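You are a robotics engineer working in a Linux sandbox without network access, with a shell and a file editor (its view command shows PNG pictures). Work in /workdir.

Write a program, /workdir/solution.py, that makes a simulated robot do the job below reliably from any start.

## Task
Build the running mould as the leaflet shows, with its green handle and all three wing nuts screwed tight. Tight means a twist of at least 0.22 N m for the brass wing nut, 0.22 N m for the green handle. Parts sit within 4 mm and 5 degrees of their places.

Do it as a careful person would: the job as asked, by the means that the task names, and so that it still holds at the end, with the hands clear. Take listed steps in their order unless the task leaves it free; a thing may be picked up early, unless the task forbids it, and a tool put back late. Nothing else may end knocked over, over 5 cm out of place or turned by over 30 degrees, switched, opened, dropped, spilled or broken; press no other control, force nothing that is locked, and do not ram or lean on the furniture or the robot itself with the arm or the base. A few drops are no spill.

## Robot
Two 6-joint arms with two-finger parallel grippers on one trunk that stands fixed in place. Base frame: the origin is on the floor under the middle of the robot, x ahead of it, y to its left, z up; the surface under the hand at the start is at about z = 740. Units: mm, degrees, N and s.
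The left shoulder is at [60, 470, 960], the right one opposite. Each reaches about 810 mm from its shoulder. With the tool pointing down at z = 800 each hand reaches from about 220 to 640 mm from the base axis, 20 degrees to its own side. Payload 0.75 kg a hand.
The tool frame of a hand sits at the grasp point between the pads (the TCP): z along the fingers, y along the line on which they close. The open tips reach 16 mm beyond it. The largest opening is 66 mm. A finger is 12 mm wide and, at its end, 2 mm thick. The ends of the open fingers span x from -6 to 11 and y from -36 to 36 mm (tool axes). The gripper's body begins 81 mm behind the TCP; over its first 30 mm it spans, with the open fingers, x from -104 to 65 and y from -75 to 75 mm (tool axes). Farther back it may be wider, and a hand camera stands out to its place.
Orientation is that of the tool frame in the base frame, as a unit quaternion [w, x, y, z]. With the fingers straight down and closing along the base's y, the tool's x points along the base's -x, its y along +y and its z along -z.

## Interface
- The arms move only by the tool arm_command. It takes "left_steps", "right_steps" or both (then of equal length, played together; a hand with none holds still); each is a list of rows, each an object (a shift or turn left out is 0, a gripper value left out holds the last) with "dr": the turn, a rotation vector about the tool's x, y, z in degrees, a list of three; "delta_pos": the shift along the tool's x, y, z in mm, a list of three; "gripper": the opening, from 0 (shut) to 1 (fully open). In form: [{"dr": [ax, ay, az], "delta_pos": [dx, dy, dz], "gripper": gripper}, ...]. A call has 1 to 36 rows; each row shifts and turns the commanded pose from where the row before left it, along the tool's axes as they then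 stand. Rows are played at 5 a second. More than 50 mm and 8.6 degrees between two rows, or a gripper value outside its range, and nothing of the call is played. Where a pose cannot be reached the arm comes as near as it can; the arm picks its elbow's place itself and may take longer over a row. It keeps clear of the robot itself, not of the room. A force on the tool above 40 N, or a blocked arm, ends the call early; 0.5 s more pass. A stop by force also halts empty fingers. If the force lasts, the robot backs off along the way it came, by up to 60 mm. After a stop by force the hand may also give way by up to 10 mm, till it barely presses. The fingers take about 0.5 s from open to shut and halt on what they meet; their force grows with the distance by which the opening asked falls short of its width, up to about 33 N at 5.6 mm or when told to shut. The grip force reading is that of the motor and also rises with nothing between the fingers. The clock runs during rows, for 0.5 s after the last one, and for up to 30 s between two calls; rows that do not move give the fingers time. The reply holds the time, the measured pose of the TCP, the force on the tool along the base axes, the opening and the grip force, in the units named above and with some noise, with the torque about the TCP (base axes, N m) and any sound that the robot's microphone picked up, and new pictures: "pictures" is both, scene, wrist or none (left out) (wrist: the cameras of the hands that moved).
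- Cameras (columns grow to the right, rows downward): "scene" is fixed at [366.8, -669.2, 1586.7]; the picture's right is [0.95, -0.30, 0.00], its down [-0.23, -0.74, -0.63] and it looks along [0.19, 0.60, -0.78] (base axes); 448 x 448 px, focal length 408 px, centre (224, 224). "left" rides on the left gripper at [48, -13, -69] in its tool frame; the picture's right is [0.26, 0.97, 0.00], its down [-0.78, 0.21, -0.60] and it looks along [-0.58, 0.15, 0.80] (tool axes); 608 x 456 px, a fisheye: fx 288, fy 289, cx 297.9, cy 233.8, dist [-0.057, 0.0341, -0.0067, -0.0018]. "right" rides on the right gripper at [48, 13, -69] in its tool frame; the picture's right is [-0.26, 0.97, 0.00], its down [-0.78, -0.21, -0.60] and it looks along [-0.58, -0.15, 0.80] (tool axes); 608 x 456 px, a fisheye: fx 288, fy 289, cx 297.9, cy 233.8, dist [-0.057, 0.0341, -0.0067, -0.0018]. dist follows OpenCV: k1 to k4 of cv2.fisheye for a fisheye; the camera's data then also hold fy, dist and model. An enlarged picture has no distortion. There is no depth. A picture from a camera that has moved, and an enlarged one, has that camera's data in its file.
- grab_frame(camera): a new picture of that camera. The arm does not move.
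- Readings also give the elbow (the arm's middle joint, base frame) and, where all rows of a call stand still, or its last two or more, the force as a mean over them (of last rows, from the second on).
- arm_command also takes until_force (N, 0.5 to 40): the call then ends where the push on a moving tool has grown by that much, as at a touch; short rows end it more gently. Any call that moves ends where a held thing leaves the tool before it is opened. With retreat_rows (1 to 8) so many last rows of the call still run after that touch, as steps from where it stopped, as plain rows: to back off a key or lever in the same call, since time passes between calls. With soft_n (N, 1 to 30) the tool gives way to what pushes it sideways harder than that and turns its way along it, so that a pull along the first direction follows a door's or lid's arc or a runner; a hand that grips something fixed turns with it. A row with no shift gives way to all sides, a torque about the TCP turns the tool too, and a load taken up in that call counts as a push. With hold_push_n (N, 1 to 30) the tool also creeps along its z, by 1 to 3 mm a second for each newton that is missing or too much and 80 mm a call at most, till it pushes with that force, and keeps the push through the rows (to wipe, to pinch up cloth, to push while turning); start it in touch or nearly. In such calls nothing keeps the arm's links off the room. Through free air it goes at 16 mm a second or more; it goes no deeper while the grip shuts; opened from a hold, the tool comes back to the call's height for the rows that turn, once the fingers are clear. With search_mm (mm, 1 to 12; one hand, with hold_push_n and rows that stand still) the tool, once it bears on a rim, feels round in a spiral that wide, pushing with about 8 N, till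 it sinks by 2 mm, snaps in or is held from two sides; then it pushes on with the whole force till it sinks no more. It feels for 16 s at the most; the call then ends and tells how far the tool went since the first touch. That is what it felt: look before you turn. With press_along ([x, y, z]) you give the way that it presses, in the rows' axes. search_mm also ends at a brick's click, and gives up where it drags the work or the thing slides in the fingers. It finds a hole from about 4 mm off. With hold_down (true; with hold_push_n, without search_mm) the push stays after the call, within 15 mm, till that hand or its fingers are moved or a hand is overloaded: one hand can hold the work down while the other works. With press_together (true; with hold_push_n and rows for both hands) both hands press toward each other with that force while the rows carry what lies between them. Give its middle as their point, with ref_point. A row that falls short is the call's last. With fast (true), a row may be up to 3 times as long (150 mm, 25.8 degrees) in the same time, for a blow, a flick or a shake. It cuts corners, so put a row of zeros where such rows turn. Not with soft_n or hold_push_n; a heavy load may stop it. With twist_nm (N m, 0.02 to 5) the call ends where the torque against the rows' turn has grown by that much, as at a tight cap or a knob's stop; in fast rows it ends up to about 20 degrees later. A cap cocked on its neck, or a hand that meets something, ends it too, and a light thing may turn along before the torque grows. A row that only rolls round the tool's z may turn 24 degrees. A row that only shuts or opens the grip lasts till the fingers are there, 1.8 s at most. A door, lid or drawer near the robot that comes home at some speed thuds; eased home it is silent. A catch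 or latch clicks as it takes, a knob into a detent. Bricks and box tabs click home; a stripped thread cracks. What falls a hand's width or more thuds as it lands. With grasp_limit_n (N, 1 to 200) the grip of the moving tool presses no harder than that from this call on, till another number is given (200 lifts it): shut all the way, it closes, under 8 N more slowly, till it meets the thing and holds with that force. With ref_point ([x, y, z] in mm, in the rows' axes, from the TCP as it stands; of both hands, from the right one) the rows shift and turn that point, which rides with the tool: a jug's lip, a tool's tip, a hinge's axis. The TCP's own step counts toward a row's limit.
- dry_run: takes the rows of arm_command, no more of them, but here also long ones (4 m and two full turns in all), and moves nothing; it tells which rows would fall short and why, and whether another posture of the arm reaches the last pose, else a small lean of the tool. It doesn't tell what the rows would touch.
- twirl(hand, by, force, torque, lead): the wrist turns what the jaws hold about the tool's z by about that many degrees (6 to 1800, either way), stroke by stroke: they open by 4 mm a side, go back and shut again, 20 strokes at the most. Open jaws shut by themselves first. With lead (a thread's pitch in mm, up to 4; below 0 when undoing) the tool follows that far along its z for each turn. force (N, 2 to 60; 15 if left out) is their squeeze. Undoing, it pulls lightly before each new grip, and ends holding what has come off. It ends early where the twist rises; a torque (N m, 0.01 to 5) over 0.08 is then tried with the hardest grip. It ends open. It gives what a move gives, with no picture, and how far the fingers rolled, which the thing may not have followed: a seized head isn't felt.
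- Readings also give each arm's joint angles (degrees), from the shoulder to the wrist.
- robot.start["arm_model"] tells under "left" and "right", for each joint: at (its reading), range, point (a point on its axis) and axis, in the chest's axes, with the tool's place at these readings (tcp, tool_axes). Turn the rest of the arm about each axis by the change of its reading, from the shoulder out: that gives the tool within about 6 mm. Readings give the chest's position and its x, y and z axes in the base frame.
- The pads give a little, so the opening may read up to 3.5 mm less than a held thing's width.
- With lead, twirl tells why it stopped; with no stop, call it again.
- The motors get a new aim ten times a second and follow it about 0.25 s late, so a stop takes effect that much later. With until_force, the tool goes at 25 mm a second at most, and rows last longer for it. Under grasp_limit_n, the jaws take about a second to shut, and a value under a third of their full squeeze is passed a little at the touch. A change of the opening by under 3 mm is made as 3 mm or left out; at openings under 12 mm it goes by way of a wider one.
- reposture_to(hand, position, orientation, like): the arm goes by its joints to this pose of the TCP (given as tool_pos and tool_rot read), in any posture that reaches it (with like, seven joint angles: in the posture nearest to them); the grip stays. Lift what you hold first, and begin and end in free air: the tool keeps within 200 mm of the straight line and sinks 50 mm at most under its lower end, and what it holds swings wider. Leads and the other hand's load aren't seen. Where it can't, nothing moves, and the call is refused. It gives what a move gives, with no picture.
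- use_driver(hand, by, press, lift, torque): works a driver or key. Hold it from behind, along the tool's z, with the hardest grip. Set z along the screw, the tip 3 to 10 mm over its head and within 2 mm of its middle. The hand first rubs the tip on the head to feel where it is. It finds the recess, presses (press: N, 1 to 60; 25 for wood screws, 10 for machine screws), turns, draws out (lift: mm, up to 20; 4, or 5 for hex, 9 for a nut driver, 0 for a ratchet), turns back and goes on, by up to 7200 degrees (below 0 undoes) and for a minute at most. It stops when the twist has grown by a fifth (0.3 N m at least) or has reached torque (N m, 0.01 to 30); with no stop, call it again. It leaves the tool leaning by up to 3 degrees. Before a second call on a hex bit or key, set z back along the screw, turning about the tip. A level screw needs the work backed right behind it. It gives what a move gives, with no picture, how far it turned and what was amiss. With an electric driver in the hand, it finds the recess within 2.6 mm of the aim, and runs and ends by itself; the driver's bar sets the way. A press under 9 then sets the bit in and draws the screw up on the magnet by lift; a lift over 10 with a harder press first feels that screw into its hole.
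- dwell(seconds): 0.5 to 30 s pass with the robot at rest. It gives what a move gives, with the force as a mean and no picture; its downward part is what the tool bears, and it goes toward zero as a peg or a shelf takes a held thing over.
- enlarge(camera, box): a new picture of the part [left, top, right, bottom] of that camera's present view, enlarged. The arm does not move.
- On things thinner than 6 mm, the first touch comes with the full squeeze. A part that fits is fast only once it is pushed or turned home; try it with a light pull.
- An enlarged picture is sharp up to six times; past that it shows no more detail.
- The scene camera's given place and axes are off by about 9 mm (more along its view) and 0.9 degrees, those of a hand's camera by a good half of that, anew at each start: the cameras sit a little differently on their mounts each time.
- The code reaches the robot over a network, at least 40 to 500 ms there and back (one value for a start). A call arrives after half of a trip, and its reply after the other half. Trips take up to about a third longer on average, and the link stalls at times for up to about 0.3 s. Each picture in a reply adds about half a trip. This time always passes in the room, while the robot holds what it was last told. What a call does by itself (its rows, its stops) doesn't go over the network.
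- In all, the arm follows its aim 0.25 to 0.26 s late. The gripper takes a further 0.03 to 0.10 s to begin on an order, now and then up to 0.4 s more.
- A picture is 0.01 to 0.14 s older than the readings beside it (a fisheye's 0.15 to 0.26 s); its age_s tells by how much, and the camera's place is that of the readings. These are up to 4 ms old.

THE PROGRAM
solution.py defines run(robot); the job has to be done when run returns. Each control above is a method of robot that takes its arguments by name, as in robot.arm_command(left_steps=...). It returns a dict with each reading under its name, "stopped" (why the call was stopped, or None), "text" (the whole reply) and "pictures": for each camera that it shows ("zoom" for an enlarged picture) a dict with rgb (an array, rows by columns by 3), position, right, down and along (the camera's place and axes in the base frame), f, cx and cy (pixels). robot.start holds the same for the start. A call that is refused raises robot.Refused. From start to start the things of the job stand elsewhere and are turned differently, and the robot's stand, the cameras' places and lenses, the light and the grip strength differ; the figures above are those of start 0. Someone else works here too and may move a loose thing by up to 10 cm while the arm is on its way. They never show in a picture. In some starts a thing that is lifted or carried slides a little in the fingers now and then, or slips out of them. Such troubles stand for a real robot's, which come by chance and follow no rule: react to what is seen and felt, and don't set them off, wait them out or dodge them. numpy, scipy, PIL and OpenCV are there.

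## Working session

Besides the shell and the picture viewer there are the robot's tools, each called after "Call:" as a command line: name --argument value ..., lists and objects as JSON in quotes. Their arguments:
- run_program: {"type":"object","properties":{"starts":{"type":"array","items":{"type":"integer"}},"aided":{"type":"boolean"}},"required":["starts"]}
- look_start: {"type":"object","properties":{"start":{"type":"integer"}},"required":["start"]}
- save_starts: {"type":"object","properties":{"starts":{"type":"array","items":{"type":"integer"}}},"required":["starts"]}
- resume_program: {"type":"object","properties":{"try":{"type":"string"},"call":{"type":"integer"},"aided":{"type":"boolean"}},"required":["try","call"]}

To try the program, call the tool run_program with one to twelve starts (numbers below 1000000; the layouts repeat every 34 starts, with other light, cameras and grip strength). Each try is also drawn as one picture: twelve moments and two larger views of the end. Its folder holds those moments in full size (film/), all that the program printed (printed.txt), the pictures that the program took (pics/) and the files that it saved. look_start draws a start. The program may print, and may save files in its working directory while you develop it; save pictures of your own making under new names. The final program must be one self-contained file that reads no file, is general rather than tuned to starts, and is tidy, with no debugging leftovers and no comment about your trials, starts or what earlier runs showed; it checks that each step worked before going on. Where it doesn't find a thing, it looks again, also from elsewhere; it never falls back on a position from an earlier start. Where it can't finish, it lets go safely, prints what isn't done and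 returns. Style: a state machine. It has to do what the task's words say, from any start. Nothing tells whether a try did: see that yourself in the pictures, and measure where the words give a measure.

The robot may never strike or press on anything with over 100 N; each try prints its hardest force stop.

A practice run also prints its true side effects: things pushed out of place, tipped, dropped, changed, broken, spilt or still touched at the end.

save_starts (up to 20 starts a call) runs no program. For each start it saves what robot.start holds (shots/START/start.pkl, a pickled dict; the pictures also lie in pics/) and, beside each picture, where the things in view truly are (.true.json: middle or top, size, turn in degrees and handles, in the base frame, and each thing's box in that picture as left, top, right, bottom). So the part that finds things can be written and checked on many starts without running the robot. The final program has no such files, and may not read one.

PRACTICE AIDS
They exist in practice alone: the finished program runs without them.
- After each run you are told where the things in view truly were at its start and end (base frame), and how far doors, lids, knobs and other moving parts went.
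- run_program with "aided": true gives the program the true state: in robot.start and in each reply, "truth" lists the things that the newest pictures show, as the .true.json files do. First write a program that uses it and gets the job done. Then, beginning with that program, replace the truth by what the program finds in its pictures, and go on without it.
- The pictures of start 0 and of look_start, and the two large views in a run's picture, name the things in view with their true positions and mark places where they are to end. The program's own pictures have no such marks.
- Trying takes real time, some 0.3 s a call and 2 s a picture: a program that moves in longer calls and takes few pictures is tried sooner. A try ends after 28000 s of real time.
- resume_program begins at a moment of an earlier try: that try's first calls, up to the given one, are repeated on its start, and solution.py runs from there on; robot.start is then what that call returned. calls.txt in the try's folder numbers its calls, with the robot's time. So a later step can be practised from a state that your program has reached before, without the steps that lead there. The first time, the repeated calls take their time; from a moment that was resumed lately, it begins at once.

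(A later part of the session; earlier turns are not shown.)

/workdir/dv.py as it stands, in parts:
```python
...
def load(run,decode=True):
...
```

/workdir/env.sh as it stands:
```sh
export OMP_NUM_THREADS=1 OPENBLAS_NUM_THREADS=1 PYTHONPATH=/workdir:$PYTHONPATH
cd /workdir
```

```bash
. /workdir/env.sh; cat src/p7_planning.py
```

```text
# ---------------------------------------------------------------- grasps and the order of moves

class Grasp:
    """The tool's pose in a part's frame. Only a final grasp can put the part in its place."""

    def __init__(self, contact, approach, closing, depth, width, final, cost):
        self.T = frame(approach, closing, contact) @ pose(None, [-PAD_X, 0, depth - TIP])
        self.width, self.final, self.cost = width, final, cost
        self.opening = min(width + 17, OPEN)

    def at(self, T):
        grasp = copy.copy(self)
        grasp.T = T
        return grasp


TIP, PAD_X = 16.0, 3.0


def fan(contact, approach, closing, depth, width, tilts, final=False, cost=0.0):
    """Grasps at one place, tilted about the line on which the fingers close, either way round."""
    return [Grasp(contact, rmat(tilt * closing) @ approach, way * closing, depth, width, final, cost + abs(tilt) / 200)
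            for tilt in tilts for way in (1, -1)]


def on_axis(height, depth, width):
    """Grasps from above with the part's axis on that of the wrist."""
    return [Grasp([0, way * PAD_X, height], -Z, way * X, depth, width, True, 0) for way in (1, -1)]


TILTS = (0, -15, 15, -30, 30, -45, 45, -57, 57)
GRASPS = dict(
    slipper=fan([4, 0, 10], -Z, Y, 5, 50, TILTS, True) + fan([19, 0, 29], -Z, Y, 7, 44, TILTS, True, 0.2),
    stock=fan([0, 10, 58], -Z, X, 12, 18, TILTS[:5], True) + fan([0, 55, 58], -Z, X, 12, 18, TILTS)
    + [g for side in (-X, X) for g in fan([0, 83, 52.5], side, Z, 5, 35, (0, -30, 30), cost=0.5)],
    brace=fan([0, 0, 8], -Z, Y, 4.5, 24, TILTS[:5], True) + fan([0, 0, 8.5], -Z, Y, 4, 24, TILTS[5:], True)
    + [g for side in (-Y, Y) for g in fan([30, 0, 5.8], side, Z, 7, 11.6, (0, -30, 30), cost=0.5)],
    nut=on_axis(15, 9, 41) + fan([0, 0, 14.6], -Z, X, 3.6, 41, (-45, 45, -135, 135))
    + fan([0, 0, 14.6], -Z, X, 4.5, 41, (-65, 65, -90, 90, -115, 115)) + fan([0, 0, 14.6], -Z, X, 3, 41, (-35, 35, -145, 145), cost=0.3),
    handle=on_axis(30, 9, 36) + fan([0, 0, 30], -Z, X, 8, 36, (-22, 22, -38, 38, -52, 52, -77, 77, -105, 105, -125, 125)),
    template=[g for y in (60, 82, 104) for g in fan([0, y, 64], -Z, X, 6, 23, TILTS, True, abs(y - 82) / 100)]
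    + [g for y, z in ((62, 51.7), (83, 52.5), (104, 51.7)) for g in fan([10.5, y, z], -X, Z, 7, 40, (0, -20, 20, -40, 40))]
    + [g for y in (55, 82, 109) for g in fan([-10.5, y, 64], X, Z, 9, 16, (0, -20, 20, -40, 40), cost=abs(y - 82) / 100)]
    + [g for y in (60, 104) for g in fan([0, y, 62], Z, X, 5, 23, (0, -20, 20, -40, 40))])


@functools.cache
def crowding(name, grasp):
    """A cost for how near the part comes to the hand's camera."""
    room = SHAPES[name].distance(apply(grasp.T, [[48, 0, -69]]))[0]
    return 3 * ramp(room, 65, 20) ** 2 if room > 15 else np.inf


def way_in(T):
    """The direction in which open fingers come down on a part without touching it."""
    return unit(T[..., :3, 1] * T[..., 2:3, 1] - Z)


def backed(T, by, aloft=False):
    """The tool so far back on its way to a part that lies on the bench or is held aloft."""
    return shifted(T, -by * np.where(np.asarray(aloft)[..., None], T[..., :3, 2], way_in(T)))


RISE = 45.0
COMFORT = np.array([30, 9, 30, 50, 30, 45])


def strain(arm, tools, aloft=False, fine=False):
    """How awkward it is for the arm to come down to these tool poses; inf where it cannot. Fine work needs a bent elbow."""
    q, above = arm.postures(tools), arm.postures(backed(tools, RISE, aloft))
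    margin = np.minimum(q - LIMITS[:, 0], LIMITS[:, 1] - q)
    cost = (ramp(margin, COMFORT, 0) ** 2).sum(-1) + (np.abs(q - above).max(-1) / 40) ** 2 + (q[..., 3] / 170) ** 2
    cost = cost + fine * (np.maximum(65 - q[..., 2], 0) / 18) ** 2
    return np.where(np.isfinite(cost) & (margin > 1.5).all(-1), cost, np.inf)


def aliases(body):
    """The poses that a part has as well; a round part's x axis is made level."""
    if body.name != 'handle':
        return np.array([body.T, body.T @ pose(rx(180), [0, 0, 11.6])][:2 if body.name == 'brace' else 1])
    axis = body.T[:3, 2]
    if axis[2] > 0.9:
        return np.array([body.T @ pose(rz(yaw)) for yaw in range(0, 180, 15)])
    return frame(axis, Z, body.T[:3, 3])[None]


GRID = 5.0


def free_room(bench, bodies):
    """Functions of places on the bench: how far from its rim, and how far from these bodies."""
    size = ((WORK_AREA[1] - WORK_AREA[0]) / GRID).astype(int) + 40

    def cells(points):
        return np.clip(np.rint((points[..., :2] - WORK_AREA[0]) / GRID).astype(np.int32) + 20, 0, size - 1)

    def distances(outlines, inside):
        free = np.full(size, 1 - inside, np.uint8)
        for outline in outlines:
            cv2.fillConvexPoly(free, cv2.convexHull(cells(outline)[:, ::-1].copy()), inside)
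        table = GRID * np.minimum(cv2.distanceTransform(free, cv2.DIST_L2, 5), 100)
        return lambda points: table[tuple(np.moveaxis(cells(points), -1, 0))]

    return distances([bench.corners], 1), distances([apply(body.T, body.shape.corners) for body in bodies], 0)


def spread(poses, points):
    """These points at each of these poses."""
    return points @ poses[:, :3, :3].transpose(0, 2, 1) + poses[:, None, :3, 3]


def lying_about(shape, turns, step):
    """Poses all over the near part of the bench."""
    places = np.mgrid[220:640:step, -560:561:step, :1].reshape(3, -1).T
    return np.vstack([shifted(np.repeat(resting(shape, R, np.zeros(2))[None], len(places), 0), places) for R in turns])


STABLE = dict(slipper=[np.eye(3)], stock=[np.eye(3)], brace=[np.eye(3)], nut=[np.eye(3), rx(90)],
              handle=[np.eye(3), rx(77)], template=[ry(90), ry(-69)])


def set_downs(rig, body):
    """Poses in which a part may be put down on the way, and a cost for the lack of room there."""
    poses = lying_about(body.shape, [rz(yaw) @ R for R in STABLE[body.name] for yaw in range(0, 360, 30)], 40)
    rim, things = free_room(rig.bench, [other for other in rig.bodies + rig.reserved if other is not body])
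    points = spread(poses, probes(body.name)[1][:30])
    rim, things = rim(points).min(1), things(points).min(1)
    cost = 1.5 * ramp(things, 100, 10) ** 2 + ramp(rim, 50, 10) ** 2 + norm(poses[:, :2, 3] - body.centre[:2]) / 700
    return poses[(rim > 15) & (things > 15)], cost[(rim > 15) & (things > 15)]


@functools.cache
def meeting_poses(name):
    """Poses in the air between the arms, where one hand may take a part from the other."""
    turns = Rotation.random(900, rng=0).as_matrix()
    places = np.random.default_rng(0).uniform([300, -50, BENCH + 170], [460, 50, BENCH + 240], (len(turns), 3))
    return np.array([pose(R, p - R @ SHAPES[name].centre) for R, p in zip(turns, places)])


@functools.cache
def clash(giving, taking):
    """A cost for how close two hands come with these grasps on one part."""
    if not taking.final:
        return np.inf
    giver, taker = (Body('', hand_shape(round(g.opening)), g.T) for g in (giving, taking))
    least = min(separation(giver.at(shifted(giver.T, -a * giver.T[:3, 2])), taker.at(shifted(taker.T, -b * taker.T[:3, 2])))
                for a, b in ((0, 0), (20, 0), (0, 20)))
    return 2 * ramp(least, 25, 6) ** 2 if least > 6 else np.inf


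START, GOAL, DOWN, AIR = range(4)
Step = collections.namedtuple('Step', 'arm kind T grasp')


class Plan:
    """The cheapest chain of grasps, set-downs and handovers that takes a part to one of its goals.

    Each step is an arm with a grasp on the part at a pose. Collisions are checked only along the
    cheapest chain, and then the search is repeated, till a chain holds.
    """

    def __init__(self, rig, body, goals=None, goal_costs=0.0):
        self.rig, self.body = rig, body
        self.holder = next((k for k, arm in enumerate(rig.arms) if arm.load is body), None)
        self.grasps = GRASPS[body.name] + [arm.grasp for arm in rig.arms if arm.load is body]
        downs, down_costs = set_downs(rig, body)
        groups = [aliases(body), downs if goals is None else np.array(goals), downs,
                  meeting_poses(body.name)[:0 if body.name in ('slipper', 'nut', 'handle') else None]]
        self.poses, self.kind = np.vstack(groups), np.repeat(range(4), [len(group) for group in groups])
        self.extra = np.zeros(len(self.poses))
        self.extra[self.kind == GOAL], self.extra[self.kind == DOWN] = down_costs if goals is None else goal_costs, down_costs
        self.cost = np.full((2, len(self.poses), len(self.grasps)), np.inf, np.float32)
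        fine = (self.kind == GOAL) & (goals is not None) & (body.name != 'slipper')
        for index, grasp in enumerate(self.grasps):
            tools = self.poses @ grasp.T
            heights = (tools[:, 2, :3] @ hand_shape(round(grasp.opening)).corners.T).min(1) + tools[:, 2, 3] - BENCH
            usable = (heights > 0.3) & ((self.kind == AIR) | (np.abs(tools[:, 2, 1]) < 0.75))
            usable &= (self.kind != GOAL) | grasp.final | (goals is None)
            for k, arm in enumerate(rig.arms):
                self.cost[k, usable, index] = strain(arm, tools[usable], self.kind[usable] == AIR, fine[usable])
            self.cost[..., index] += (grasp.cost + crowding(body.name, grasp)) * (index < len(GRASPS[body.name]))
        self.checked = set()

    def cheapest(self):
        """The cheapest chain as far as is known: arm, pose and grasp of each step, as numbers."""
        count, cost = len(GRASPS[self.body.name]), self.cost
        ends, air = np.flatnonzero((self.kind == GOAL) | (self.kind == DOWN)), np.flatnonzero(self.kind == AIR)
        lying, holding = np.where(self.kind == GOAL, self.extra, np.inf), np.full(cost.shape[::2], np.inf)
        passing = np.full((2, len(self.grasps), count), np.inf)
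        for (k, given), taken in itertools.product(np.argwhere(np.isfinite(cost[:, air]).any(1)), range(count)):
            passing[k, given, taken] = 2 + clash(self.grasps[given], self.grasps[taken])
            if np.isfinite(passing[k, given, taken]):
                passing[k, given, taken] += (cost[k, air, given] + cost[1 - k, air, taken]).min()
        for _ in range(4):
            putting = (cost[:, ends] + lying[ends, None]).min(1)
            holding = np.minimum(putting, (passing + putting[::-1, None, :count]).min(2))
            lying = np.where(self.kind == GOAL, lying, self.extra + 2 + (cost + holding[:, None])[..., :count].min((0, 2)))

        def take(node):
            k, index = np.unravel_index((cost[:, node] + holding)[:, :count].argmin(), (2, count))
            return k, node, index

        if self.holder is None:
            chain = [take(lying[self.kind == START].argmin())]
            total = lying[chain[0][1]]
        else:
            chain, total = [(self.holder, 0, count)], holding[self.holder, count]
        while np.isfinite(total) and len(chain) < 12:
            k, _, index = chain[-1]
            if holding[k, index] < putting[k, index]:
                taken = (passing[k, index] + putting[1 - k, :count]).argmin()
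                node = air[(cost[k, air, index] + cost[1 - k, air, taken]).argmin()]
                chain += [(k, node, index), (1 - k, node, taken)]
                continue
            node = ends[(cost[k, ends, index] + lying[ends]).argmin()]
            chain.append((k, node, index))
            if self.kind[node] == GOAL:
                return chain[self.holder is not None:]
            chain.append(take(node))
        raise Setback(f'no way to move the {self.body.name}')

    def tightness(self, k, node, index):
        """A cost for how near the hand comes to other things in a step; inf if it is too near."""
        arm, grasp, least = self.rig.arms[k], self.grasps[index], FAR
        for back in (0, 20, RISE):
            T = backed(self.poses[node] @ grasp.T, back, self.kind[node] == AIR)
            q = arm.postures(T)
            if np.isnan(q).any():
                return np.inf
            least = min(least, self.rig.room(arm, q, [arm.hand(T, grasp.opening)], [self.body]) - back / 10)
        return 2 * ramp(least, 10, 1) ** 2 if least > 1 else np.inf

    def steps(self):
        for _ in range(150):
            chain, before = self.cheapest(), self.cost.copy()
            first = self.holder is None and not self.checked
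            starts = [tuple(step) for step in np.argwhere(np.isfinite(self.cost[:, self.kind == START]))] if first else []
            for step in set(chain + starts) - self.checked:
                self.cost[step] += self.tightness(*step)
                self.checked.add(step)
            for given, taken in zip(chain, chain[1:]):
                if self.kind[given[1]] == AIR == self.kind[taken[1]] and not self.can_meet(given, taken):
                    self.cost[:, given[1]] = np.inf
            if all(self.cost[step] < before[step] + 0.1 for step in chain):
                return [Step(self.rig.arms[k], self.kind[node], self.poses[node], self.grasps[index]) for k, node, index in chain]
        raise Setback(f'no free way to move the {self.body.name}')

    def can_meet(self, *steps):
        (giver, p), (taker, q) = ((self.rig.arms[k], self.rig.arms[k].postures(self.poses[node] @ self.grasps[index].T))
                                  for k, node, index in steps)
        return min(norm(giver.limbs(p)[:, None] - taker.limbs(q)).min() - 2 * LIMB, limb_gap(giver.limbs(p), taker.hand(taker.tool(q))),
                   limb_gap(taker.limbs(q), giver.hand(giver.tool(p)))) > 30


# ---------------------------------------------------------------- where the parts belong

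def seat(stud, z, yaw=0.0, offset=0.0):
    return pose(rz(yaw), [*stud, z]) @ pose(None, [offset, 0, 0])


def brace_seats(stud, z):
    return [seat((stud + STOCK_STUD) / 2, z, azimuth(STOCK_STUD - stud) + flip) for flip in (0, 180)]


def screw_seats(stud, z):
    return [seat(stud, z, yaw) for yaw in range(0, 360, 20)]


MOULD = dict(stock=[seat(CENTRE_STUD, 0)], template=[seat(CENTRE_STUD, 0)],
             brace=brace_seats(LOW_STUD, 72)[:1] + brace_seats(HIGH_STUD, 84)[:1])
SCREWS = [(CENTRE_STUD, 87), (LOW_STUD, 91), (HIGH_STUD, 103), (STOCK_STUD, 103)]
ELBOW_ROOM = 24.0


def footprints(site):
    return [Body('slipper', SHAPES['slipper'], site), Body('stock', SHAPES['stock'], site @ seat(CENTRE_STUD, 0))]


def upright_strain(arm, places):
    """The strain of standing straight above these places with the wrist's roll in mid range."""
    outward = unit((places - arm.shoulder) * [1, 1, 0])
    tools = np.zeros((len(places), 4, 4))
    tools[:, :3], tools[:, 3, 3] = np.stack([-outward, np.cross(Z, outward), 0 * outward - Z, places], 2), 1
    return strain(arm, tools, fine=True)


def sites(rig, slipper):
    """Poses for the slipper at which the arms can build the mould, and their costs; the best first."""
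    poses = np.vstack([[slipper.T], lying_about(slipper.shape, [rz(yaw) for yaw in range(0, 360, 10)], 20)])
    cost = np.r_[0, 2 + norm(poses[1:, :2, 3] - slipper.T[:2, 3]) / 700]
    for stud, z in SCREWS:
        places = spread(poses, np.array([[*stud, z + 22]]))[:, 0]
        cost = cost + 2 * np.minimum(*(upright_strain(arm, places) for arm in rig.arms))
        poses, cost = poses[np.isfinite(cost)], cost[np.isfinite(cost)]
    base = np.mgrid[-130:131:20, -25:26:50, :1].reshape(3, -1).T
    outline = spread(poses, np.vstack([base, np.mgrid[-9:10:18, -46:176:17, :1].reshape(3, -1).T]))
    rim, fixtures = (f(outline).min(1) for f in free_room(rig.bench, [b for b in rig.bodies if b.name not in GRASPS]))
    cost = cost + np.where((rim > 10) & (fixtures > 35), 2 * ramp(rim, 35, 10) ** 2 + 3 * ramp(fixtures, 110, 35) ** 2, np.inf)
    for body in rig.bodies:
        if body.name in GRASPS and body is not slipper:
            room = free_room(rig.bench, [body])[1](outline[:, :len(base) if body.name == 'stock' else None]).min(1)
            cost = cost + np.where(room < ELBOW_ROOM + GRID, 5 if body.name == 'template' else 3, 1.5 * ramp(room, 90, ELBOW_ROOM) ** 2)
    best = np.argsort(cost)[:min(1500, np.isfinite(cost).sum())]
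    poses, cost = poses[best], cost[best]
    for name, seats in MOULD.items():
        for place, body in zip(seats, [body for body in rig.bodies if body.name == name]):
            handed = name == 'template' and body.T[2, 2] < 0.8
            cost = cost + np.min([strain(arm, poses @ place @ grasp.T, fine=True) + grasp.cost + crowding(name, grasp) + 2 * ((arm.side * body.T[1, 3] > 0) != handed)
                                  for arm in rig.arms for grasp in GRASPS[name] if grasp.final], 0)
    best = np.argsort(cost)[:min(60, np.isfinite(cost).sum())]
    return poses[best], cost[best]
```

```bash
. /workdir/env.sh; cat src/p8_handling.py src/p9_building.py
```

```text
# ---------------------------------------------------------------- handling the parts

SEEN = 0.36
NEAR = 14.0


class Lost(Setback):
    """A part is not where it was taken to be."""

    def __init__(self, body, why):
        super().__init__(f'the {body.name} {why}')
        self.body = body


def levelled(T, z):
    return pose(rz(azimuth(T[:3, 0])), [T[0, 3], T[1, 3], z])


def best_fit(views, body, known, starts, loose, reaches=(8, 4, 2)):
    """Fits the body from each of these poses, leaves it at the best and returns its score."""
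    twins = [body.at(T) for T in starts]
    scores = [refine(views, twin, known, reaches, loose) for twin in twins]
    best = int(np.argmax(np.array(scores) + 0.01 * (np.arange(len(scores)) == 0)))
    body.T = twins[best].T
    return scores[best]


class Handler(Rig):
    """Looks for the parts, picks them up, passes them on and puts them down."""

    def others(self, *bodies):
        return [body for body in self.bodies if body not in bodies]

    def named(self, name):
        return [body for body in self.bodies if body.name == name]

    def glance(self, arm):
        """A picture from the arm at rest; it also tells how the load sits in the fingers."""
        self.play(arm, [arm.aim])
        view = self.view(arm)
        if arm.load:
            self.inspect(arm, view)
        return view

    def inspect(self, arm, view):
        body, tool = arm.load, arm.tool(view.q)
        if arm.width < 0.5 * arm.grasp.width:
            arm.load = None
            raise Lost(body, 'has slipped out of the fingers')
        loose, known = slack([3, 1, 3], [2, 6, 2], tool[:3, :3]), self.others(body)
        slides = [pose(None, by * X) for by in (0, -3, 3)]
        score = best_fit([view], body, known, [tool @ slide @ arm.hold for slide in slides], loose)
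        if score < 0.85 * arm.sureness:
            slides = [pose(ry(tip), x * X + z * Z) for tip, x, z in itertools.product((0, -9, 9), (0, -6, 6), (0, -4, 4))]
            score = best_fit([view], body, known, [body.T] + [tool @ slide @ arm.hold for slide in slides], loose)
        trace(self, 'inspect', body.name, f'{score:.2f}', difference(inv(tool) @ body.T, arm.hold), arm.width)
        arm.hold, arm.sureness = inv(tool) @ body.T, score
        arm.grasp = arm.grasp.at(inv(arm.hold))

    def confirm(self, view, body):
        """Fits a part that lies on the bench to a new picture."""
        before, known = body.T, self.others(body)
        score = refine([view], body, known)
        if score < 0.55:
            shifts = [shifted(before, by) for by in circle(4, 6)] + [shifted(before, by) for by in circle(9, 10)]
            score = best_fit([view], body, known, [body.T] + shifts, None)
        trace(self, 'confirm', body.name, f'{score:.2f}', difference(body.T, before))
        if score < SEEN:
            body.T = before
            raise Lost(body, 'is not where it was')

    def vantage(self, arm, body, distance, taken=()):
        """A posture from which the arm's camera sees a body well, and not as these views do."""
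        cameras = []
        for bearing, height, roll in itertools.product(range(0, 360, 30), (45, 60, 80), range(0, 360, 30)):
            back = rz(bearing) @ ry(-height) @ X
            if all(angle_between(back, view.centre - body.centre) > 30 for view in taken):
                cameras.append(frame(-back, rz(roll) @ X, body.centre + distance * back) @ pose(rx(-12)))
        cameras = np.array(cameras)
        tools = cameras @ inv(arm.eye())
        postures = arm.postures(tools)
        cost = strain(arm, tools) + np.nan_to_num(np.abs(postures - arm.q) @ [1, 1, 1, 0.5, 0.5, 0.3]) / 150
        points, found = apply(body.T, probes(body.name)[0][:40]), []
        for index in np.argsort(cost)[:min(40, np.isfinite(cost).sum())]:
            if self.clearance(arm, postures[index]) > 25:
                blinds = [arm.hand(tools[index], whole=False)] + ([arm.load.at(tools[index] @ arm.hold)] if arm.load else [])
                seen = View(arm.picture, cameras[index], blinds).sees(points, self.others(body, arm.load)).mean()
                found.append((cost[index] + 4 * (1 - seen), postures[index]))
        return min(found, key=lambda f: f[0], default=(np.inf, None))

    def look_round(self, body, count, distance):
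        """Pictures of a body's place from several sides."""
        views = []
        for _ in range(count):
            options = [(*self.vantage(arm, body, distance, views), arm) for arm in self.arms]
            cost, goal, arm = min(options, key=lambda option: option[0] + bool(option[2].load))
            if np.isfinite(cost):
                self.go(arm, goal)
                views.append(self.glance(arm))
        return views

    def locate(self, body):
        """Finds a part again, first round its last place and then on the whole bench."""
        riders = [other for other in self.bodies if other.base is body]
        known = self.others(body, *riders)
        around = np.clip(body.centre[:2] + [[-160], [160]], *WORK_AREA)
        found = find(self.look_round(body, 4, 200 + body.shape.radius), body.name, around, self.bench, known)
        if not found:
            found = find(self.survey(), body.name, WORK_AREA, self.bench, known)
        if not found:
            raise Lost(body, 'is nowhere to be seen')
        trace(self, 'located', body.name, found[0].score, difference(found[0].T, body.T))
        body.T = found[0].T

    def park(self, arm):
        self.go(arm, PARK)

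    def reach(self, arm, T):
        """Takes the tool to a pose by a free way; the other arm makes room."""
        self.park(self.other(arm))
        self.go(arm, self.posture(arm, T))

    def place(self, arm, T, within=1.2, speed=60.0):
        self.line(arm, T, speed)
        return self.settle(arm, T, within, 3)

    def withdraw(self, arm, T):
        """Takes the tool straight away to a pose, or upwards as best it can."""
        if np.isfinite(arm.postures(T)).all():
            self.line(arm, T)
        else:
            self.follow(arm, [arm.raised(arm.q, RISE)], 0.2)

    def take(self, arm, body, grasp):
        """Closes the fingers on a part that they stand round."""
        self.grip(arm, 0)
        if not -6 < arm.width - grasp.width < 4:
            width = arm.width
            self.grip(arm, grasp.opening)
            raise Lost(body, f'was not gripped as meant: the fingers closed to {width:.0f} mm')
        seen, meant = inv(arm.tool()) @ body.T, inv(grasp.T)
        tip = rvec(seen[:3, :3] @ meant[:3, :3].T)[1]
        slide = apply(seen @ grasp.T, np.zeros(3)) * [1, 0, 1]
        arm.load, arm.hold, arm.sureness = body, pose(ry(tip), slide) @ meant, 0.55
        arm.grasp = grasp.at(inv(arm.hold))

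    def pick(self, arm, body, grasp):
        self.grip(arm, grasp.opening)
        self.reach(arm, backed(body.T @ grasp.T, RISE))
        self.confirm(self.glance(arm), body)
        self.place(arm, backed(body.T @ grasp.T, NEAR))
        self.confirm(self.glance(arm), body)
        self.line(arm, body.T @ grasp.T, 30)
        if self.settle(arm, body.T @ grasp.T, 0.8, 3) > 4:
            raise Lost(body, 'could not be reached: the fingers met something')
        self.take(arm, body, grasp)
        self.withdraw(arm, shifted(arm.tool(), RISE * Z))
        self.glance(arm)

    def let_go(self, arm, aloft=False):
        self.grip(arm, arm.grasp.opening)
        arm.load = None
        self.withdraw(arm, backed(arm.tool(), RISE, aloft))

    def put(self, arm, T):
        body = arm.load
        self.reach(arm, shifted(T, RISE * Z) @ inv(arm.hold))
        self.glance(arm)
        self.place(arm, shifted(T, 6 * Z) @ inv(arm.hold))
        self.line(arm, shifted(T, -Z) @ inv(arm.hold), 15)
        self.let_go(arm)
        body.T = T
        self.confirm(self.glance(arm), body)

    def hand_over(self, giver, T, taker, grasp):
        body = giver.load
        self.reach(giver, T @ inv(giver.hold))
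        self.glance(giver)
        self.grip(taker, grasp.opening)
        self.go(taker, self.posture(taker, backed(body.T @ grasp.T, RISE, True)))
        for back in (RISE, NEAR):
            self.place(taker, backed(body.T @ grasp.T, back, True))
            before = body.T
            score = refine([self.glance(taker)], body, self.others(body), loose=slack(2, 2))
            trace(self, 'taker sees', score, difference(body.T, before))
            giver.hold = inv(giver.tool()) @ (body.T if score > SEEN else before)
        self.place(taker, body.T @ grasp.T, 1.0, 30)
        self.take(taker, body, grasp)
        self.let_go(giver, True)
        self.glance(taker)

    def bring(self, body, goals=None, costs=0.0):
        """Moves a part till a hand holds it ready for one of the goals; returns that last step."""
        for _ in range(10):
            step, *later = Plan(self, body, goals, costs).steps()
            trace(self, show([step] + later))
            if step.kind == START:
                body.T = step.T
                self.pick(step.arm, body, step.grasp)
            elif step.kind == DOWN:
                self.put(step.arm, step.T)
            elif step.kind == AIR:
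                self.hand_over(step.arm, step.T, later[0].arm, later[0].grasp)
            else:
                return step
        raise Setback(f'the {body.name} does not get to its place')




# ---------------------------------------------------------------- building the mould

STUD_TOPS = dict(centre=('slipper', [0, 8, 78.9]), low=('slipper', [-110, 0, 90.8]), high=('slipper', [110, 0, 102.8]),
                 stock=('stock', [0, 132, 102.7]))
FEELERS = np.vstack([np.zeros((2, 3)), circle(0.9, 5)[[0, 2, 4, 1, 3]], circle(1.7, 5)[[1, 3, 0, 2, 4]]])
SWINGS = (0, 0, 1, -1, 0, 2, -2, 1, -1, 0, 3, -3)
THREAD, PITCH, ROLL = 7.1, 1.25, 160.0


def feelers(holes, pivot):
    """Small moves with which holes feel for their studs; they turn about the pivot once that sits on a stud."""
    if pivot is None:
        return [shifted(turned(np.eye(4), rz(0.4 * swing), holes.mean(0)), off) for off, swing in zip(FEELERS, SWINGS)]
    return [turned(np.eye(4), rz(np.degrees(swing / norm(holes[0] - pivot))), pivot) for swing in SWINGS]


class Builder(Handler):
    """Puts the parts on the slipper's studs."""

    @property
    def slipper(self):
        return self.named('slipper')[0]

    def stud(self, name):
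        part, top = STUD_TOPS[name]
        return apply(levelled(self.named(part)[0].T, BENCH), top)

    def brace_seat(self, post, flip):
        ends = self.stud(post), self.stud('stock')
        middle = (ends[0] + ends[1]) / 2
        return pose(rz(azimuth(ends[1] - ends[0]) + flip), [*middle[:2], ends[0][2] - 19])

    def mount(self, body, T):
        body.T = T
        body.mount(self.slipper)
        body.height = body.seat[2, 3]

    def track(self, views):
        """Fits the slipper and what is mounted on it to new pictures, if these show enough of it."""
        slipper, before = self.slipper, levelled(self.slipper.T, BENCH)
        riders = {body: levelled(body.seat, body.height) for body in self.bodies if body.base is slipper}
        loose = {slipper: slack([4, 4, 0.3], [0.2, 0.2, 3]), **{body: slack([0.7, 0.7, 0.3], [0.3, 0.3, 1]) for body in riders}}

        def reset(T):
            slipper.T = T
            for body, seat in riders.items():
                body.seat = seat

        def attempt(T):
            reset(T)
            scores = np.array(list(fit(views, loose, self.others(*loose)).values()))
            return scores.prod(1).sum() / (scores[:, 1].sum() + 5), scores[:, 1].sum()

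        score, count = attempt(before)
        if count < 40:
            trace(self, 'track: too little', count)
            return reset(before)
        if score < 0.5:
            starts = [shifted(turned(before, rz(yaw), views[0].centre), by) for yaw in (0, -3, 3) for by in [0, *circle(5, 6)]]
            score, count = attempt(max(starts, key=attempt))
        trace(self, 'track', score, int(count), difference(slipper.T, before)[[0, 1, 2, 5]], *[f'stock yaw {azimuth(b.seat[:3, 0]):.2f}' for b in riders if b.name == 'stock'])
        if score < SEEN:
            reset(before)
            raise Lost(slipper, 'is not where it was')

    def watch(self, arm, quiet=False):
        self.quiet = quiet
        view = self.glance(arm)
        self.track([view])
        self.quiet = False
        return view

    def height(self, body, T, points):
        """How far the highest of these points of a body lies above its place at T."""
        return (apply(body.T, points) - apply(T, points))[:, 2].max()

    def feed(self, arm, goal, points, floor, step=2.5):
        """Lowers the load in short steps till these points of it are down to floor above their goal.

        It ends early where the load stands on something. Returns the height that is left.
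        """
        stalls, left = 0, self.height(arm.load, goal(), points)
        while left > floor and stalls < 2:
            down = 3.5 if stalls else np.clip((left - floor) / 1.5, 2.5, step)
            self.follow(arm, [self.posture(arm, shifted(goal(), (left - down) * Z) @ inv(arm.hold))], 0.1)
            self.watch(arm, True)
            before, left = left, self.height(arm.load, goal(), points)
            stalls = stalls + 1 if before - left < 1 else 0
            trace(self, 'feed', *(apply(inv(goal()) @ arm.load.T, points) - points).round(1), f'tip {rvec(arm.hold)[1]:.1f}')
        return left

    def lower(self, arm, seat, gates, aside=0.0):
        """Lets the load down on its seat. Each gate is a height where some of its holes meet their studs."""
        body, first, met = arm.load, gates[0][0], np.zeros((0, 3))

        def above(height, off=0.0):
            return seat() @ pose(None, [off, 0, height]) @ inv(arm.hold)

        self.reach(arm, above(90 if aside else first + 25, 10 * aside))
        self.watch(arm)
        if aside:
            self.line(arm, above(90, aside))
            self.feed(arm, lambda: seat() @ pose(None, aside * X), gates[0][1], first + 14, 10)
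        self.place(arm, above(first + 8), speed=30)
        self.watch(arm)
        for height, holes in gates:
            moves, met = feelers(np.array(holes), met[0] if len(met) else None), np.vstack([met, holes])
            self.feed(arm, seat, met, height + 5, 5)
            for move in moves:
                if self.feed(arm, lambda: seat() @ move, met, height - 4) < height - 3:
                    break
                self.line(arm, above(height + 3), 20)
                self.watch(arm)
            else:
                raise Setback(f'the {body.name} does not go over its studs')
        if self.feed(arm, seat, met, -3, 4) > 2.5:
            raise Setback(f'the {body.name} does not go home')
        self.let_go(arm)
        self.mount(body, seat())
        self.watch(arm)

    def upright(self, arm, point, roll):
        """A pose for the load upright at a point, with the wrist rolled about so far clockwise."""
        outward = (point - arm.shoulder) * [1, 1, 0]
        T = frame(-Z, np.cross(Z, outward), point) @ pose(rz(roll)) @ arm.hold
        return pose(levelled(T, 0)[:3, :3], point)

    def roll(self, arm, by, rate=100.0, **options):
        """Turns only the wrist, clockwise by so many degrees, at so many a second."""
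        count = int(np.ceil(abs(by) / rate * 5))
        aims = [arm.aim + np.eye(6)[5] * arm.side * by * share for share in np.linspace(0, 1, count + 1)[1:]]
        return self.play(arm, aims + aims[-1:], **options)

    def start_thread(self, arm, stud):
        """Sets the load on a stud and turns it till its thread has taken."""
        body, foot = arm.load, np.zeros((1, 3))

        def at(height, roll, off=0):
            return self.upright(arm, self.stud(stud) + off + height * Z, roll)

        self.reach(arm, at(25, -ROLL) @ inv(arm.hold))
        self.watch(arm)
        for off in FEELERS[1:]:
            self.place(arm, at(5, -ROLL, off) @ inv(arm.hold), 1.0, 30)
            self.watch(arm)
            rest = self.feed(arm, lambda: at(0, -ROLL, off), foot, -4)
            self.follow(arm, [self.posture(arm, at(rest - 3.5, roll, off) @ inv(arm.hold)) for roll in np.linspace(-ROLL, ROLL, 17)[1:]], relax=False)
            self.watch(arm)
            sunk = self.height(body, at(0, ROLL), foot)
            trace(self, 'thread', rest, sunk, arm.q[5], arm.width)
            if sunk < -1.7:
                return sunk
            self.line(arm, at(8, ROLL) @ inv(arm.hold), 20)
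            self.roll(arm, -2 * ROLL)
        raise Setback(f'the thread of the {body.name} does not take')
```

```bash
. /workdir/env.sh; for f in src/dev1.py src/e8.py src/x1.py src/x3.py src/x4.py src/x5.py mk.py lib.py ed.py sv.py; do echo "#### $f"; cat $f; done
```

```text
#### src/dev1.py
import pickle, time, io, base64, zlib
np.set_printoptions(precision=2,suppress=True,linewidth=170)
class _P(pickle.Pickler):
    def persistent_id(s,o):
        if isinstance(o,type) and globals().get(o.__name__) is o and o.__module__==Arm.__module__: return ('g',o.__name__)
        if isinstance(o,Log): return ('robot',0)
        if isinstance(o,View): return ('view',0)
        if isinstance(o,np.ndarray) and o.ndim==3 and o.dtype==np.uint8: return ('img',o.shape)
        if isinstance(o,Shape):
            for k,v in SHAPES.items():
                if v is o: return ('shape',k)
class _U(pickle.Unpickler):
    def persistent_load(s,p): return globals()[p[1]] if p[0]=='g' else s.robot if p[0]=='robot' else None if p[0]=='view' else np.broadcast_to(np.uint8(0),p[1]) if p[0]=='img' else SHAPES[p[1]]
def freeze(o):
    f=io.BytesIO(); _P(f).dump(o); return zlib.compress(f.getvalue())
def thaw(b,robot):
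    u=_U(io.BytesIO(zlib.decompress(b))); u.robot=robot; return u.load()
class Log:
    def __init__(s,robot,n=0):
        s.r=robot; s.n=n; s.Refused=robot.Refused; s.start=robot.start; s.rig=None; s.add('start',{},robot.start,None)
    def add(s,name,kw,r,state):
        d={k:v for k,v in r.items() if k not in('pictures','text')}; d['_before']=state
        if name not in ('arm_command','grab_frame') or r.get('stopped') or len(kw)>1: d['text']=r.get('text')
        d['pictures']={c:{k:(v if k!='rgb' else cv2.imencode('.png',v)[1]) for k,v in p.items()} for c,p in (r.get('pictures') or {}).items()}
        with open('log.pkl','ab') as f: pickle.dump((s.n,name,kw,d),f)
        s.n+=1; s.last=r
    def __getattr__(s,name):
        def f(**kw):
            state=freeze(s.rig) if s.rig else None
            r=getattr(s.r,name)(**kw); s.add(name,kw,r,state)
            for a in s.rig.arms if s.rig else []:
                if a.name+'_steps' in kw or kw.get('hand')==a.name: a.was=(a.aim,a.sent,bool(r.get('stopped')))
            return r
        return f
def restore(robot,cls=None):
    robot=Log(robot,CALL); rig=thaw(base64.b64decode(STATE),robot); robot.rig=rig
    if cls: rig.__class__=cls
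    for a in rig.arms:
        a.read(robot.start)
        if not hasattr(a,'sent'): a.told(a.aim); a.adrift=True
        elif a.adrift and hasattr(a,'was'): a.aim,a.sent,a.adrift=a.was
    return rig
def say(rig,*a): print(f'[{rig.robot.n-1}]',*a,flush=True)
def finish(rig): rig.robot.dwell(seconds=0.5)
def trace(rig,*a):
    if hasattr(rig.robot,'last') and not getattr(rig,'quiet',0): say(rig,*[f'{x:.2f}' if isinstance(x,float) else x for x in a])
def show(steps): return ' '.join(f"{s.arm.name[0]}{'SGDA'[s.kind]}({s.T[0,3]:.0f},{s.T[1,3]:.0f}|t{angle_between((s.T@s.grasp.T)[:3,2],-Z):.0f})" for s in steps)
#### src/e8.py
def run(robot):
    robot=Log(robot); rig=Rig(robot)
    views=rig.survey(); ok=calibrate(rig.arms,views)
    pickle.dump(([a.errors for a in rig.arms],[(v.arm.name,v.q,v.T) for v in views]),open('cal.pkl','wb'))
    rig.bench=bench_outline(views); s=str(ok)
    for n,c in (('leaflet',1),('stock',1),('slipper',1),('brace',2),('template',1),('rest',1),('handle',1),('nut',3)):
        F=find(views,n,LEAFLET_AREA if n=='leaflet' else WORK_AREA,rig.bench,rig.bodies,c); rig.bodies+=F
        s+=f' {n[:4]} '+' '.join(f'{b.score:.2f}' for b in F)+(' MISSING' if len(F)<c else '')
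    print(s); robot.rig=rig; finish(rig)
#### src/x1.py
def run(robot):
    rig=restore(robot,Builder); S=rig.slipper; st=rig.named('stock')[0]; te=rig.named('template')[0]
    if CALL==70:
        P,c=sites(rig,S); say(rig,c[:3],gap(P[0],S.T))
        if gap(P[0],S.T)[0]>1: 
            s=rig.bring(S,P,c); rig.put(s.arm,s.T)
    if not st.base:
        seat_=lambda: levelled(S.T,BENCH)@seat(CENTRE_STUD,0)
        s=rig.bring(st,[seat_()]); rig.lower(s.arm,seat_,[([0,0,18],62),([0,25,18],21.5)])
    if not te.base:
        seat_=lambda: levelled(st.T,BENCH)
        s=rig.bring(te,[seat_()]); rig.lower(s.arm,seat_,[([0,132,70],32.7),([0,0,70],13.6)])
    h=rig.named('handle')[0]
    s=rig.bring(h,[pose(rz(a),rig.stud('centre')) for a in range(0,360,30)])
    finish(rig)
#### src/x3.py
def xbrace(rig,b,post):
    flips=(0,180); s=rig.bring(b,[rig.brace_seat(post,f) for f in flips]); flip=min(flips,key=lambda f:gap(rig.brace_seat(post,f),s.T)[1])
    far=rz(flip)@X*89
    rig.lower(s.arm,lambda:rig.brace_seat(post,flip),[(30.7,[far]),(19,[-far])] if post=='low' else [(19,[far,-far])])
def run(robot):
    rig=restore(robot,Builder)
    if CALL==314:
        arm=rig.arms[1]; b=arm.load; rig.let_go(arm); rig.mount(b,levelled(b.T,BENCH+71.8)); rig.watch(arm)
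    for post in ('low','high')[sum(b.base is not None for b in rig.named('brace')):]:
        b=min([b for b in rig.named('brace') if not b.base],key=lambda b:(not any(a.load is b for a in rig.arms),b.centre[0])); xbrace(rig,b,post)
    n=min(rig.named('nut'),key=lambda b:(not any(a.load is b for a in rig.arms),b.centre[0]))
    s=rig.bring(n,[pose(rz(a),rig.stud('low')) for a in range(0,360,30)])
    rig.start_thread(s.arm,'low')
    finish(rig)
#### src/x4.py
def run(robot):
    rig=restore(robot,Builder); arm=rig.arms[0]; n=arm.load; stud='low'
    rig.grip(arm,56); arm.load=None; T=levelled(n.T,n.T[2,3]); T[:2,3]=rig.stud(stud)[:2]; rig.mount(n,T)
    def grasp():
        T=pose(levelled(n.T,0)[:3,:3],[*rig.stud(stud)[:2],n.T[2,3]]); return min([T@g.T for g in GRASPS['nut'][:2]],key=lambda G:gap(G,arm.tool())[1])
    def rep(tag):
        r=rig.robot.last; say(rig,tag,'q6',round(arm.q[5],1),'lag',round(arm.aim[5]-arm.q[5],2),'z',round(arm.tool()[2,3],1),'F',arm.force,'Mz',r['left_wrist_torque'][2],'w',arm.width,r['stopped'] or '')
    for i in range(14):
        rig.roll(arm,-180); v=rig.watch(arm,True); rig.settle(arm,grasp(),0.9,4)
        b=n.at(n.T); sc=refine([v],b,rig.others(n),loose=slack([0.5,0.5,2],[0.5,0.5,15])); say(rig,'nut',round(sc,2),'h',round(b.T[2,3]-rig.stud(stud)[2],2),'model',round(n.T[2,3]-rig.stud(stud)[2],2),difference(b.T,n.T)[[0,1,5]],'yaw',round(azimuth(rig.slipper.T[:3,0]),1))
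        rig.grip(arm,0); q0=arm.q[5]; stop=False
        try: rig.roll(arm,180,45,twist_nm=0.15)
        except Setback: stop=True
        rep('turned'); by=(arm.q[5]-q0)*arm.side
        rig.mount(n,shifted(n.T@pose(rz(-by)),-by/360*PITCH*Z))
        if stop: break
        rig.grip(arm,56)
    print(rig.robot.last['text'][-500:])
    for k in range(2): rig.robot.dwell(seconds=1); arm.read(rig.robot.last); rep('dwell')
    finish(rig)
#### src/x5.py
def run(robot):
    rig=restore(robot,Builder); arm=rig.arms[0]; n=[b for b in rig.named('nut') if b.base][0]; stud='low'
    def rep(tag):
        r=rig.robot.last; say(rig,tag,'q6',round(arm.q[5],2),'lag',round(arm.aim[5]-arm.q[5],2),'at',arm.tool()[:3,3].round(1),'Mz',r['left_wrist_torque'][2],'w',arm.width,r['stopped'] or '','heard' in r['text'] and r['text'][-60:] or '','yaw',round(azimuth(rig.slipper.T[:3,0]),2),'nut',[t['yaw'] for t in r.get('truth') or [] if 'nut' in t['name'] and t['centre'][2]>800])
    arm.told(arm.q.copy())
    rig.bodies.remove(n)
    for i in range(12):
        rig.roll(arm,2.5); rig.play(arm,[arm.aim]*3,pictures='scene'); r=rig.robot.last; rig.watch(arm,True); rig.robot.last=r; rep('step')
    finish(rig)
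#### mk.py
"""python mk.py exp.py RUN CALL : builds solution.py that resumes with the state after that call"""
from lib import *
exp,run,call=sys.argv[1],sys.argv[2],int(sys.argv[3])
L=dv.load(run,False)
nxt=[d for d in L if d['_n']==call+1 and d.get('_before')]
if nxt: st=nxt[0]['_before']
if nxt and int(run[:3])<25 and call!=70:
    rig=thaw(st,Log.__new__(Log)); base=[r for r in RUNS if r.split('_')[1]==run.split('_')[1]][0]
    for a,e in zip(rig.arms,pickle.load(open(f'runs/{base}/cal.pkl','rb'))[0]): a.errors=e
    st=freeze(rig)
if call==70 or not nxt:
    assert call==70
    rig=rig_of(run)
    st=freeze(rig)
src=''.join(open(f).read() for f in sorted(glob.glob('src/p[1-9]*.py')))+open('src/dev1.py').read()
open('solution.py','w').write(src+f'CALL={call}\nSTATE={base64.b64encode(st)!r}\n'+''.join(open(f).read() for f in exp.split(',')))
print(len(st),'bytes of state')
#### lib.py
import sys,pickle,glob,json,time
sys.path.insert(0,'/workdir')
import dv
for f in sorted(glob.glob('/workdir/src/p[1-9]*.py')): exec(compile(open(f).read(),f,'exec'))
def draw(v,bodies,col=(255,255,0),k=2,hide=None):
    im=cv2.resize(dv.bright(v.rgb),None,fx=k,fy=k,interpolation=cv2.INTER_CUBIC)
    for b in bodies:
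        i,sh,e=edge_points(v,b,hide or bodies,5/k)
        for u in (v.project(apply(b.T,e[:,0]+sh[:,None]*(e[:,1]-e[:,0])))+0.5)*k-0.5: cv2.circle(im,tuple((u*8).round().astype(int)),4,col,-1,cv2.LINE_AA,3)
    return im
def survey_of(run):
    L=dv.load(run); arms={h:Arm(h,L[0]) for h in('left','right')}; E,VT=pickle.load(open(f'/workdir/runs/{run}/cal.pkl','rb'))
    for a,e in zip(arms.values(),E): a.errors=e
    V=[]
    for d,(h,q,T) in zip([d for d in L if d['_name']=='grab_frame'],VT):
        a=arms[h]; v=View(d['pictures'][h],T,[a.hand(T@inv(a.eye()),66,False)]); v.arm,v.q,v.width=a,q,66; V.append(v)
    return list(arms.values()),V,L
NAMES={'mould slipper':'slipper','mould stock':'stock','zinc template':'template','red brace':'brace','green handle':'handle','brass wing nut':'nut','template rest':'rest','leaflet':'leaflet'}
def truth_of(L):
    out=[]
    for d in L:
        for t in d.get('truth') or []:
            if not any(t['name']==o['name'] and norm(np.subtract(t['centre'],o['centre']))<8 for o in out): out.append(t)
    return out
RUNS=sorted(r.split('/')[-1] for r in glob.glob('/workdir/runs/009_*')+glob.glob('/workdir/runs/010_*')+glob.glob('/workdir/runs/017_*')+glob.glob('/workdir/runs/018_*'))
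RUNS.sort(key=lambda r:int(r.split('start')[1]))
exec(open('/workdir/src/dev1.py').read())
def state_at(L,n):
    """the rig as it was before call n"""
    return thaw([d for d in L if d['_n']==n][0]['_before'],None)
def view_at(L,n):
    d=[d for d in L if d['_n']==n][0]; rig=thaw(d['_before'],None); h=d['_kw']['camera']; arm=[a for a in rig.arms if a.name==h][0]
    if 'left_tool_pos' in d: arm.read(d)
    if d['_name']=='grab_frame':
        p=d['pictures'][h]; q=arm.q; v=View(p,arm.camera(q),[arm.hand(arm.tool(q),whole=False),rig.other(arm).hand()])
    else:
        p=d['pictures']['zoom']; q=arm.q; v=View(p,arm.camera(q)@inv(arm.chain(q)[2]@arm.mount)@picture_pose(p),[arm.hand(arm.tool(q),whole=False),rig.other(arm).hand()])
    v.arm,v.q,v.width=arm,q,arm.width
    return v,rig
def rig_of(run):
    import os
    f=f'/workdir/tmp/rig_{run}.pkl'
    if not os.path.exists(f):
        A,V,L=survey_of(run); rig=Builder.__new__(Builder); rig.robot=Log.__new__(Log); rig.arms=A; rig.random=np.random.default_rng(0)
        rig.bodies=[Body(n,SHAPES[n],T) for n,T in pickle.load(open(f'/workdir/tmp/det_{run}.pkl','rb'))]
        rig.bench=bench_outline(V); rig.reserved=[]
        for a in A: a.read(L[70]); a.told(a.aim_for(a.q)); a.adrift=True
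        open(f,'wb').write(freeze(rig))
    return thaw(open(f,'rb').read(),Log.__new__(Log))
#### ed.py
def sub(f,*pairs):
    f='/workdir/src/'+f if '/' not in f else f
    import glob; f=glob.glob(f+'*')[0] if not f.endswith('.py') else f
    s=open(f).read()
    for a,b in zip(pairs[::2],pairs[1::2]):
        assert s.count(a)==1,(f,a,s.count(a)); s=s.replace(a,b)
    open(f,'w').write(s)
def between(f,a,b,new):
    import glob; f=glob.glob('/workdir/src/'+f+'*')[0]
    s=open(f).read(); i=s.index(a); j=s.index(b,i) if b else len(s); open(f,'w').write(s[:i]+new+s[j:])
#### sv.py
"""python sv.py RUN n1 n2 ... : draws the views of these calls with the state that followed"""
from lib import *
run=sys.argv[1]; L=dv.load(run); ims=[]; ns=[int(n) for n in sys.argv[2:] if n[0]!='-']; raw='-r' in sys.argv
for n in ns:
    v,rig=view_at(L,n)
    later=[d for d in L if d['_n']==n+1]
    if later: rig=thaw(later[0]['_before'],None)
    for a in rig.arms:
        if a.load: a.load.T=a.tool(v.q if a.name==v.arm.name else None)@a.hold
    im=draw(v,[] if raw else [b for b in rig.bodies if b.name!='leaflet'],k=2)
    if v.lens is not None and '-f' not in sys.argv: im=im[150:850,250:950]
    ims.append(cv2.resize(im,(700,int(700*im.shape[0]/im.shape[1])),interpolation=cv2.INTER_AREA))
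dv.save('tmp/a.png',ims,2 if len(ims)<5 else 3,1.0 if len(ims)<5 else 0.72,ns)
```

```bash
. /workdir/env.sh; ls runs/032_start0 runs/031_start0; cat runs/031_start0/printed.txt | cut -c1-220 | tail -20; cat runs/032_start0/printed.txt | cut -c1-220 | tail -30; tail -5 runs/032_start0/calls.txt | cut -c1-200
```

```text
runs/031_start0:
calls.txt
film
film.png
log.pkl
pics
printed.txt
solution.py

runs/032_start0:
calls.txt
film
film.png
log.pkl
pics
printed.txt
solution.py
[500] start q6 -51.61 lag 0.0 at [455.7  56.2 846.1] F [-4.3  2.7  0.5] Mz -0.25 w 39.5 stopped in row 9 (left hand): the torque grew by the amount asked; the commanded pose is now the measured one 
[502] step q6 -51.39 lag -0.92 at [455.5  56.3 846. ] F [-2.6  1.4 -0.1] Mz 0.01 w 39.5  
[504] step q6 -51.58 lag -1.43 at [455.7  56.2 845.9] F [-3.3  2.9  0.2] Mz 0.21 w 39.5  
[506] yaw -121.63 [455.97  55.95 830.8 ]
[508] step q6 -52.08 lag -1.63 at [455.9  56.3 846. ] F [-4.   3.1  0.1] Mz 0.22 w 39.5  
[510] step q6 -52.87 lag -1.54 at [455.8  56.5 846. ] F [-5.3  4.6 -0.4] Mz 0.22 w 39.5  
[512] yaw -121.89 [456.07  56.27 830.8 ]
[514] step q6 -53.44 lag -1.67 at [456.4  55.8 845.6] F [ 5.6 -5.1  1.8] Mz 0.16 w 39.5  
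[516] step q6 -54.42 lag -1.39 at [456.4  55.9 845.6] F [ 1.6 -1.4  0. ] Mz 0.22 w 39.5  
[518] yaw -122.3 [456.63  55.76 830.8 ]
[520] step q6 -54.78 lag -1.73 at [456.4  56.4 845.6] F [-4.5  3.9  0.8] Mz 0.25 w 39.5  
[522] step q6 -55.59 lag -1.62 at [456.4  56.4 845.6] F [-2.7  1.8 -0.2] Mz 0.28 w 39.5  
[524] yaw -122.49 [456.65  56.38 830.8 ]
[526] step q6 -56.58 lag -1.33 at [456.6  56.7 845.7] F [-1.6  1.6 -1. ] Mz 0.26 w 39.5  
[528] step q6 -56.98 lag -1.63 at [456.8  56.5 845.7] F [-2.6  2.2  0.3] Mz 0.27 w 39.5  
[530] yaw -122.83 [457.1   56.41 830.8 ]
[531] back q6 -55.52 lag -0.1 at [455.4  56.5 845.8] F [-2.4  3.8 -0.7] Mz -0.29 w 39.5  
[532] open q6 -54.81 lag -0.81 at [456.4  55.5 844.7] F [ 7.1 -6.8  0.1] Mz -0.08 w 55.5  
[533] roll q6 -52.04 lag -0.57 at [454.7  56.2 845.1] F [-2.4  3.  -0.9] Mz -0.06 w 55.5  
[534] up 30 q6 -51.8 lag -0.82 at [454.1  57.3 863.2] F [-0.1 -0.3 -3.6] Mz -0.04 w 55.5  
[504] step q6 -52.5 lag -1.61 at [456.   56.8 846. ] Mz 0.21 w 39.5   yaw -121.99 nut [-5.0]
[508] step q6 -54.96 lag -1.65 at [457.1  56.2 845.8] Mz 0.27 w 39.5   yaw -122.5 nut [-7.0]
[512] step q6 -57.37 lag -1.74 at [456.9  56.5 845.8] Mz 0.26 w 39.5   yaw -122.68 nut [-9.0]
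[516] step q6 -60.2 lag -1.41 at [457.6  56.1 845.6] Mz 0.26 w 39.5   yaw -124.23 nut [-11.0]
[520] step q6 -62.48 lag -1.63 at [457.5  57.4 845.8] Mz 0.35 w 39.5   yaw -124.23 nut [-12.0]
[524] step q6 -65.09 lag -1.52 at [457.7  57.8 845.8] Mz 0.27 w 39.3   yaw -124.23 nut [-12.0]
[528] step q6 -67.55 lag -1.57 at [458.4  57.7 845.7] Mz 0.22 w 38.8   yaw -124.45 nut [-13.0]
[532] step q6 -70.26 lag -1.35 at [458.5  57.5 845.6] Mz 0.22 w 38.8   yaw -124.49 nut [-13.0]
[536] step q6 -73.17 lag -0.94 at [458.5  58.1 845.9] Mz -0.09 w 37.4   yaw -124.41 nut [-13.0]
Traceback (most recent call last):
  File "solution.py", line 1902, in run
    rig.roll(arm,2.5); rig.play(arm,[arm.aim]*3,pictures='scene'); r=rig.robot.last; rig.watch(arm,True); rig.robot.last=r; rep('step')
    ~~~~~~~~^^^^^^^^^
  File "solution.py", line 1822, in roll
    return self.play(arm, aims + aims[-1:], **options)
           ~~~~~~~~~^^^^^^^^^^^^^^^^^^^^^^^^^^^^^^^^^^
  File "solution.py", line 854, in play
    raise Setback(f'the {arm.name} arm was stopped: {reply["stopped"]}')
<run_path>.Setback: the left arm was stopped: stopped in row 2 (left hand): the held thing left the tool; the commanded pose is now the measured one
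533 804.8 s arm_command
534 806.1 s arm_command
535 807.2 s arm_command
536 807.5 s grab_frame
537 809.3 s arm_command
```

```bash
. /workdir/env.sh; python sv.py 030_start0 $(python - <<'E'
import dv
L=dv.load('030_start0',False)
print(*[d['_n'] for d in L if d['_name']=='grab_frame'][-2:])
E
) -r; cat runs/030_start0/printed.txt | cut -c1-200 | tail -24
```

```text
[463] turned q6 -161.3 lag -0.37 z 843.7 F [-3.9  3.4 -0.7] Mz 0.12 w 37.6 
[471] nut 0.79 h -4.52 model -4.62 [-0.05 -0.01  0.04] yaw -120.6
[473] turned q6 -160.0 lag -0.62 z 848.1 F [-0.4  0.5  3.1] Mz 0.1 w 39.5 
[479] nut 0.78 h -5.14 model -5.26 [-0.07 -0.    0.09] yaw -121.4
[481] turned q6 -159.4 lag -0.46 z 846.1 F [ 3.  -3.5  2.5] Mz 0.08 w 39.1 
[485] nut 0.76 h -5.07 model -6.11 [1.12 0.11 1.24] yaw -121.9
[487] turned q6 -159.3 lag -0.62 z 844.7 F [ 5.4 -6.2  1.6] Mz 0.1 w 39.0 
[491] nut 0.77 h -6.31 model -6.45 [-0.05 -0.02  0.2 ] yaw -121.9
[493] turned q6 -159.5 lag -0.45 z 843.5 F [-3.1  3.1 -0.2] Mz 0.12 w 38.6 
[498] nut 0.79 h -6.97 model -7.13 [-0.06 -0.01 -0.04] yaw -121.9
[500] turned q6 -51.6 lag 0.0 z 845.9 F [-3.5  3.1  0.5] Mz -0.23 w 39.5 stopped in row 9 (left hand): the torque grew by the amount asked; the commanded pose is now the measured one
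 0.965, -0.009]
right_force: [-0.2, 0.2, -0.8]
right_wrist_torque: [0.02, 0.01, -0.01]
right_width: 40.9
right_grip_force: 0.0
right_joint angles: [-30.3, -35.3, 0.0, 120.4, 0.2, 90.2, -0.5]
right_elbow: [-48.0, -407.1, 1238.8]
left joints allow a turn about the tool's z of: [120.0, -220.0]
chest position: [-0.0, 0.1, 960.1]
chest axes: [[1.0, 0.0, 0.0], [0.0, 1.0, 0.0], [0.0, 0.0, 1.0]]
stopped in row 9 (left hand): the torque grew by the amount asked; the commanded pose is now the measured one
[501] dwell q6 -51.3 lag -0.32 z 845.9 F [-3.9  4.5  0.4] Mz -0.11 w 39.5 
[502] dwell q6 -51.3 lag -0.35 z 845.8 F [-4.3  3.9  0.4] Mz -0.12 w 39.5 
```

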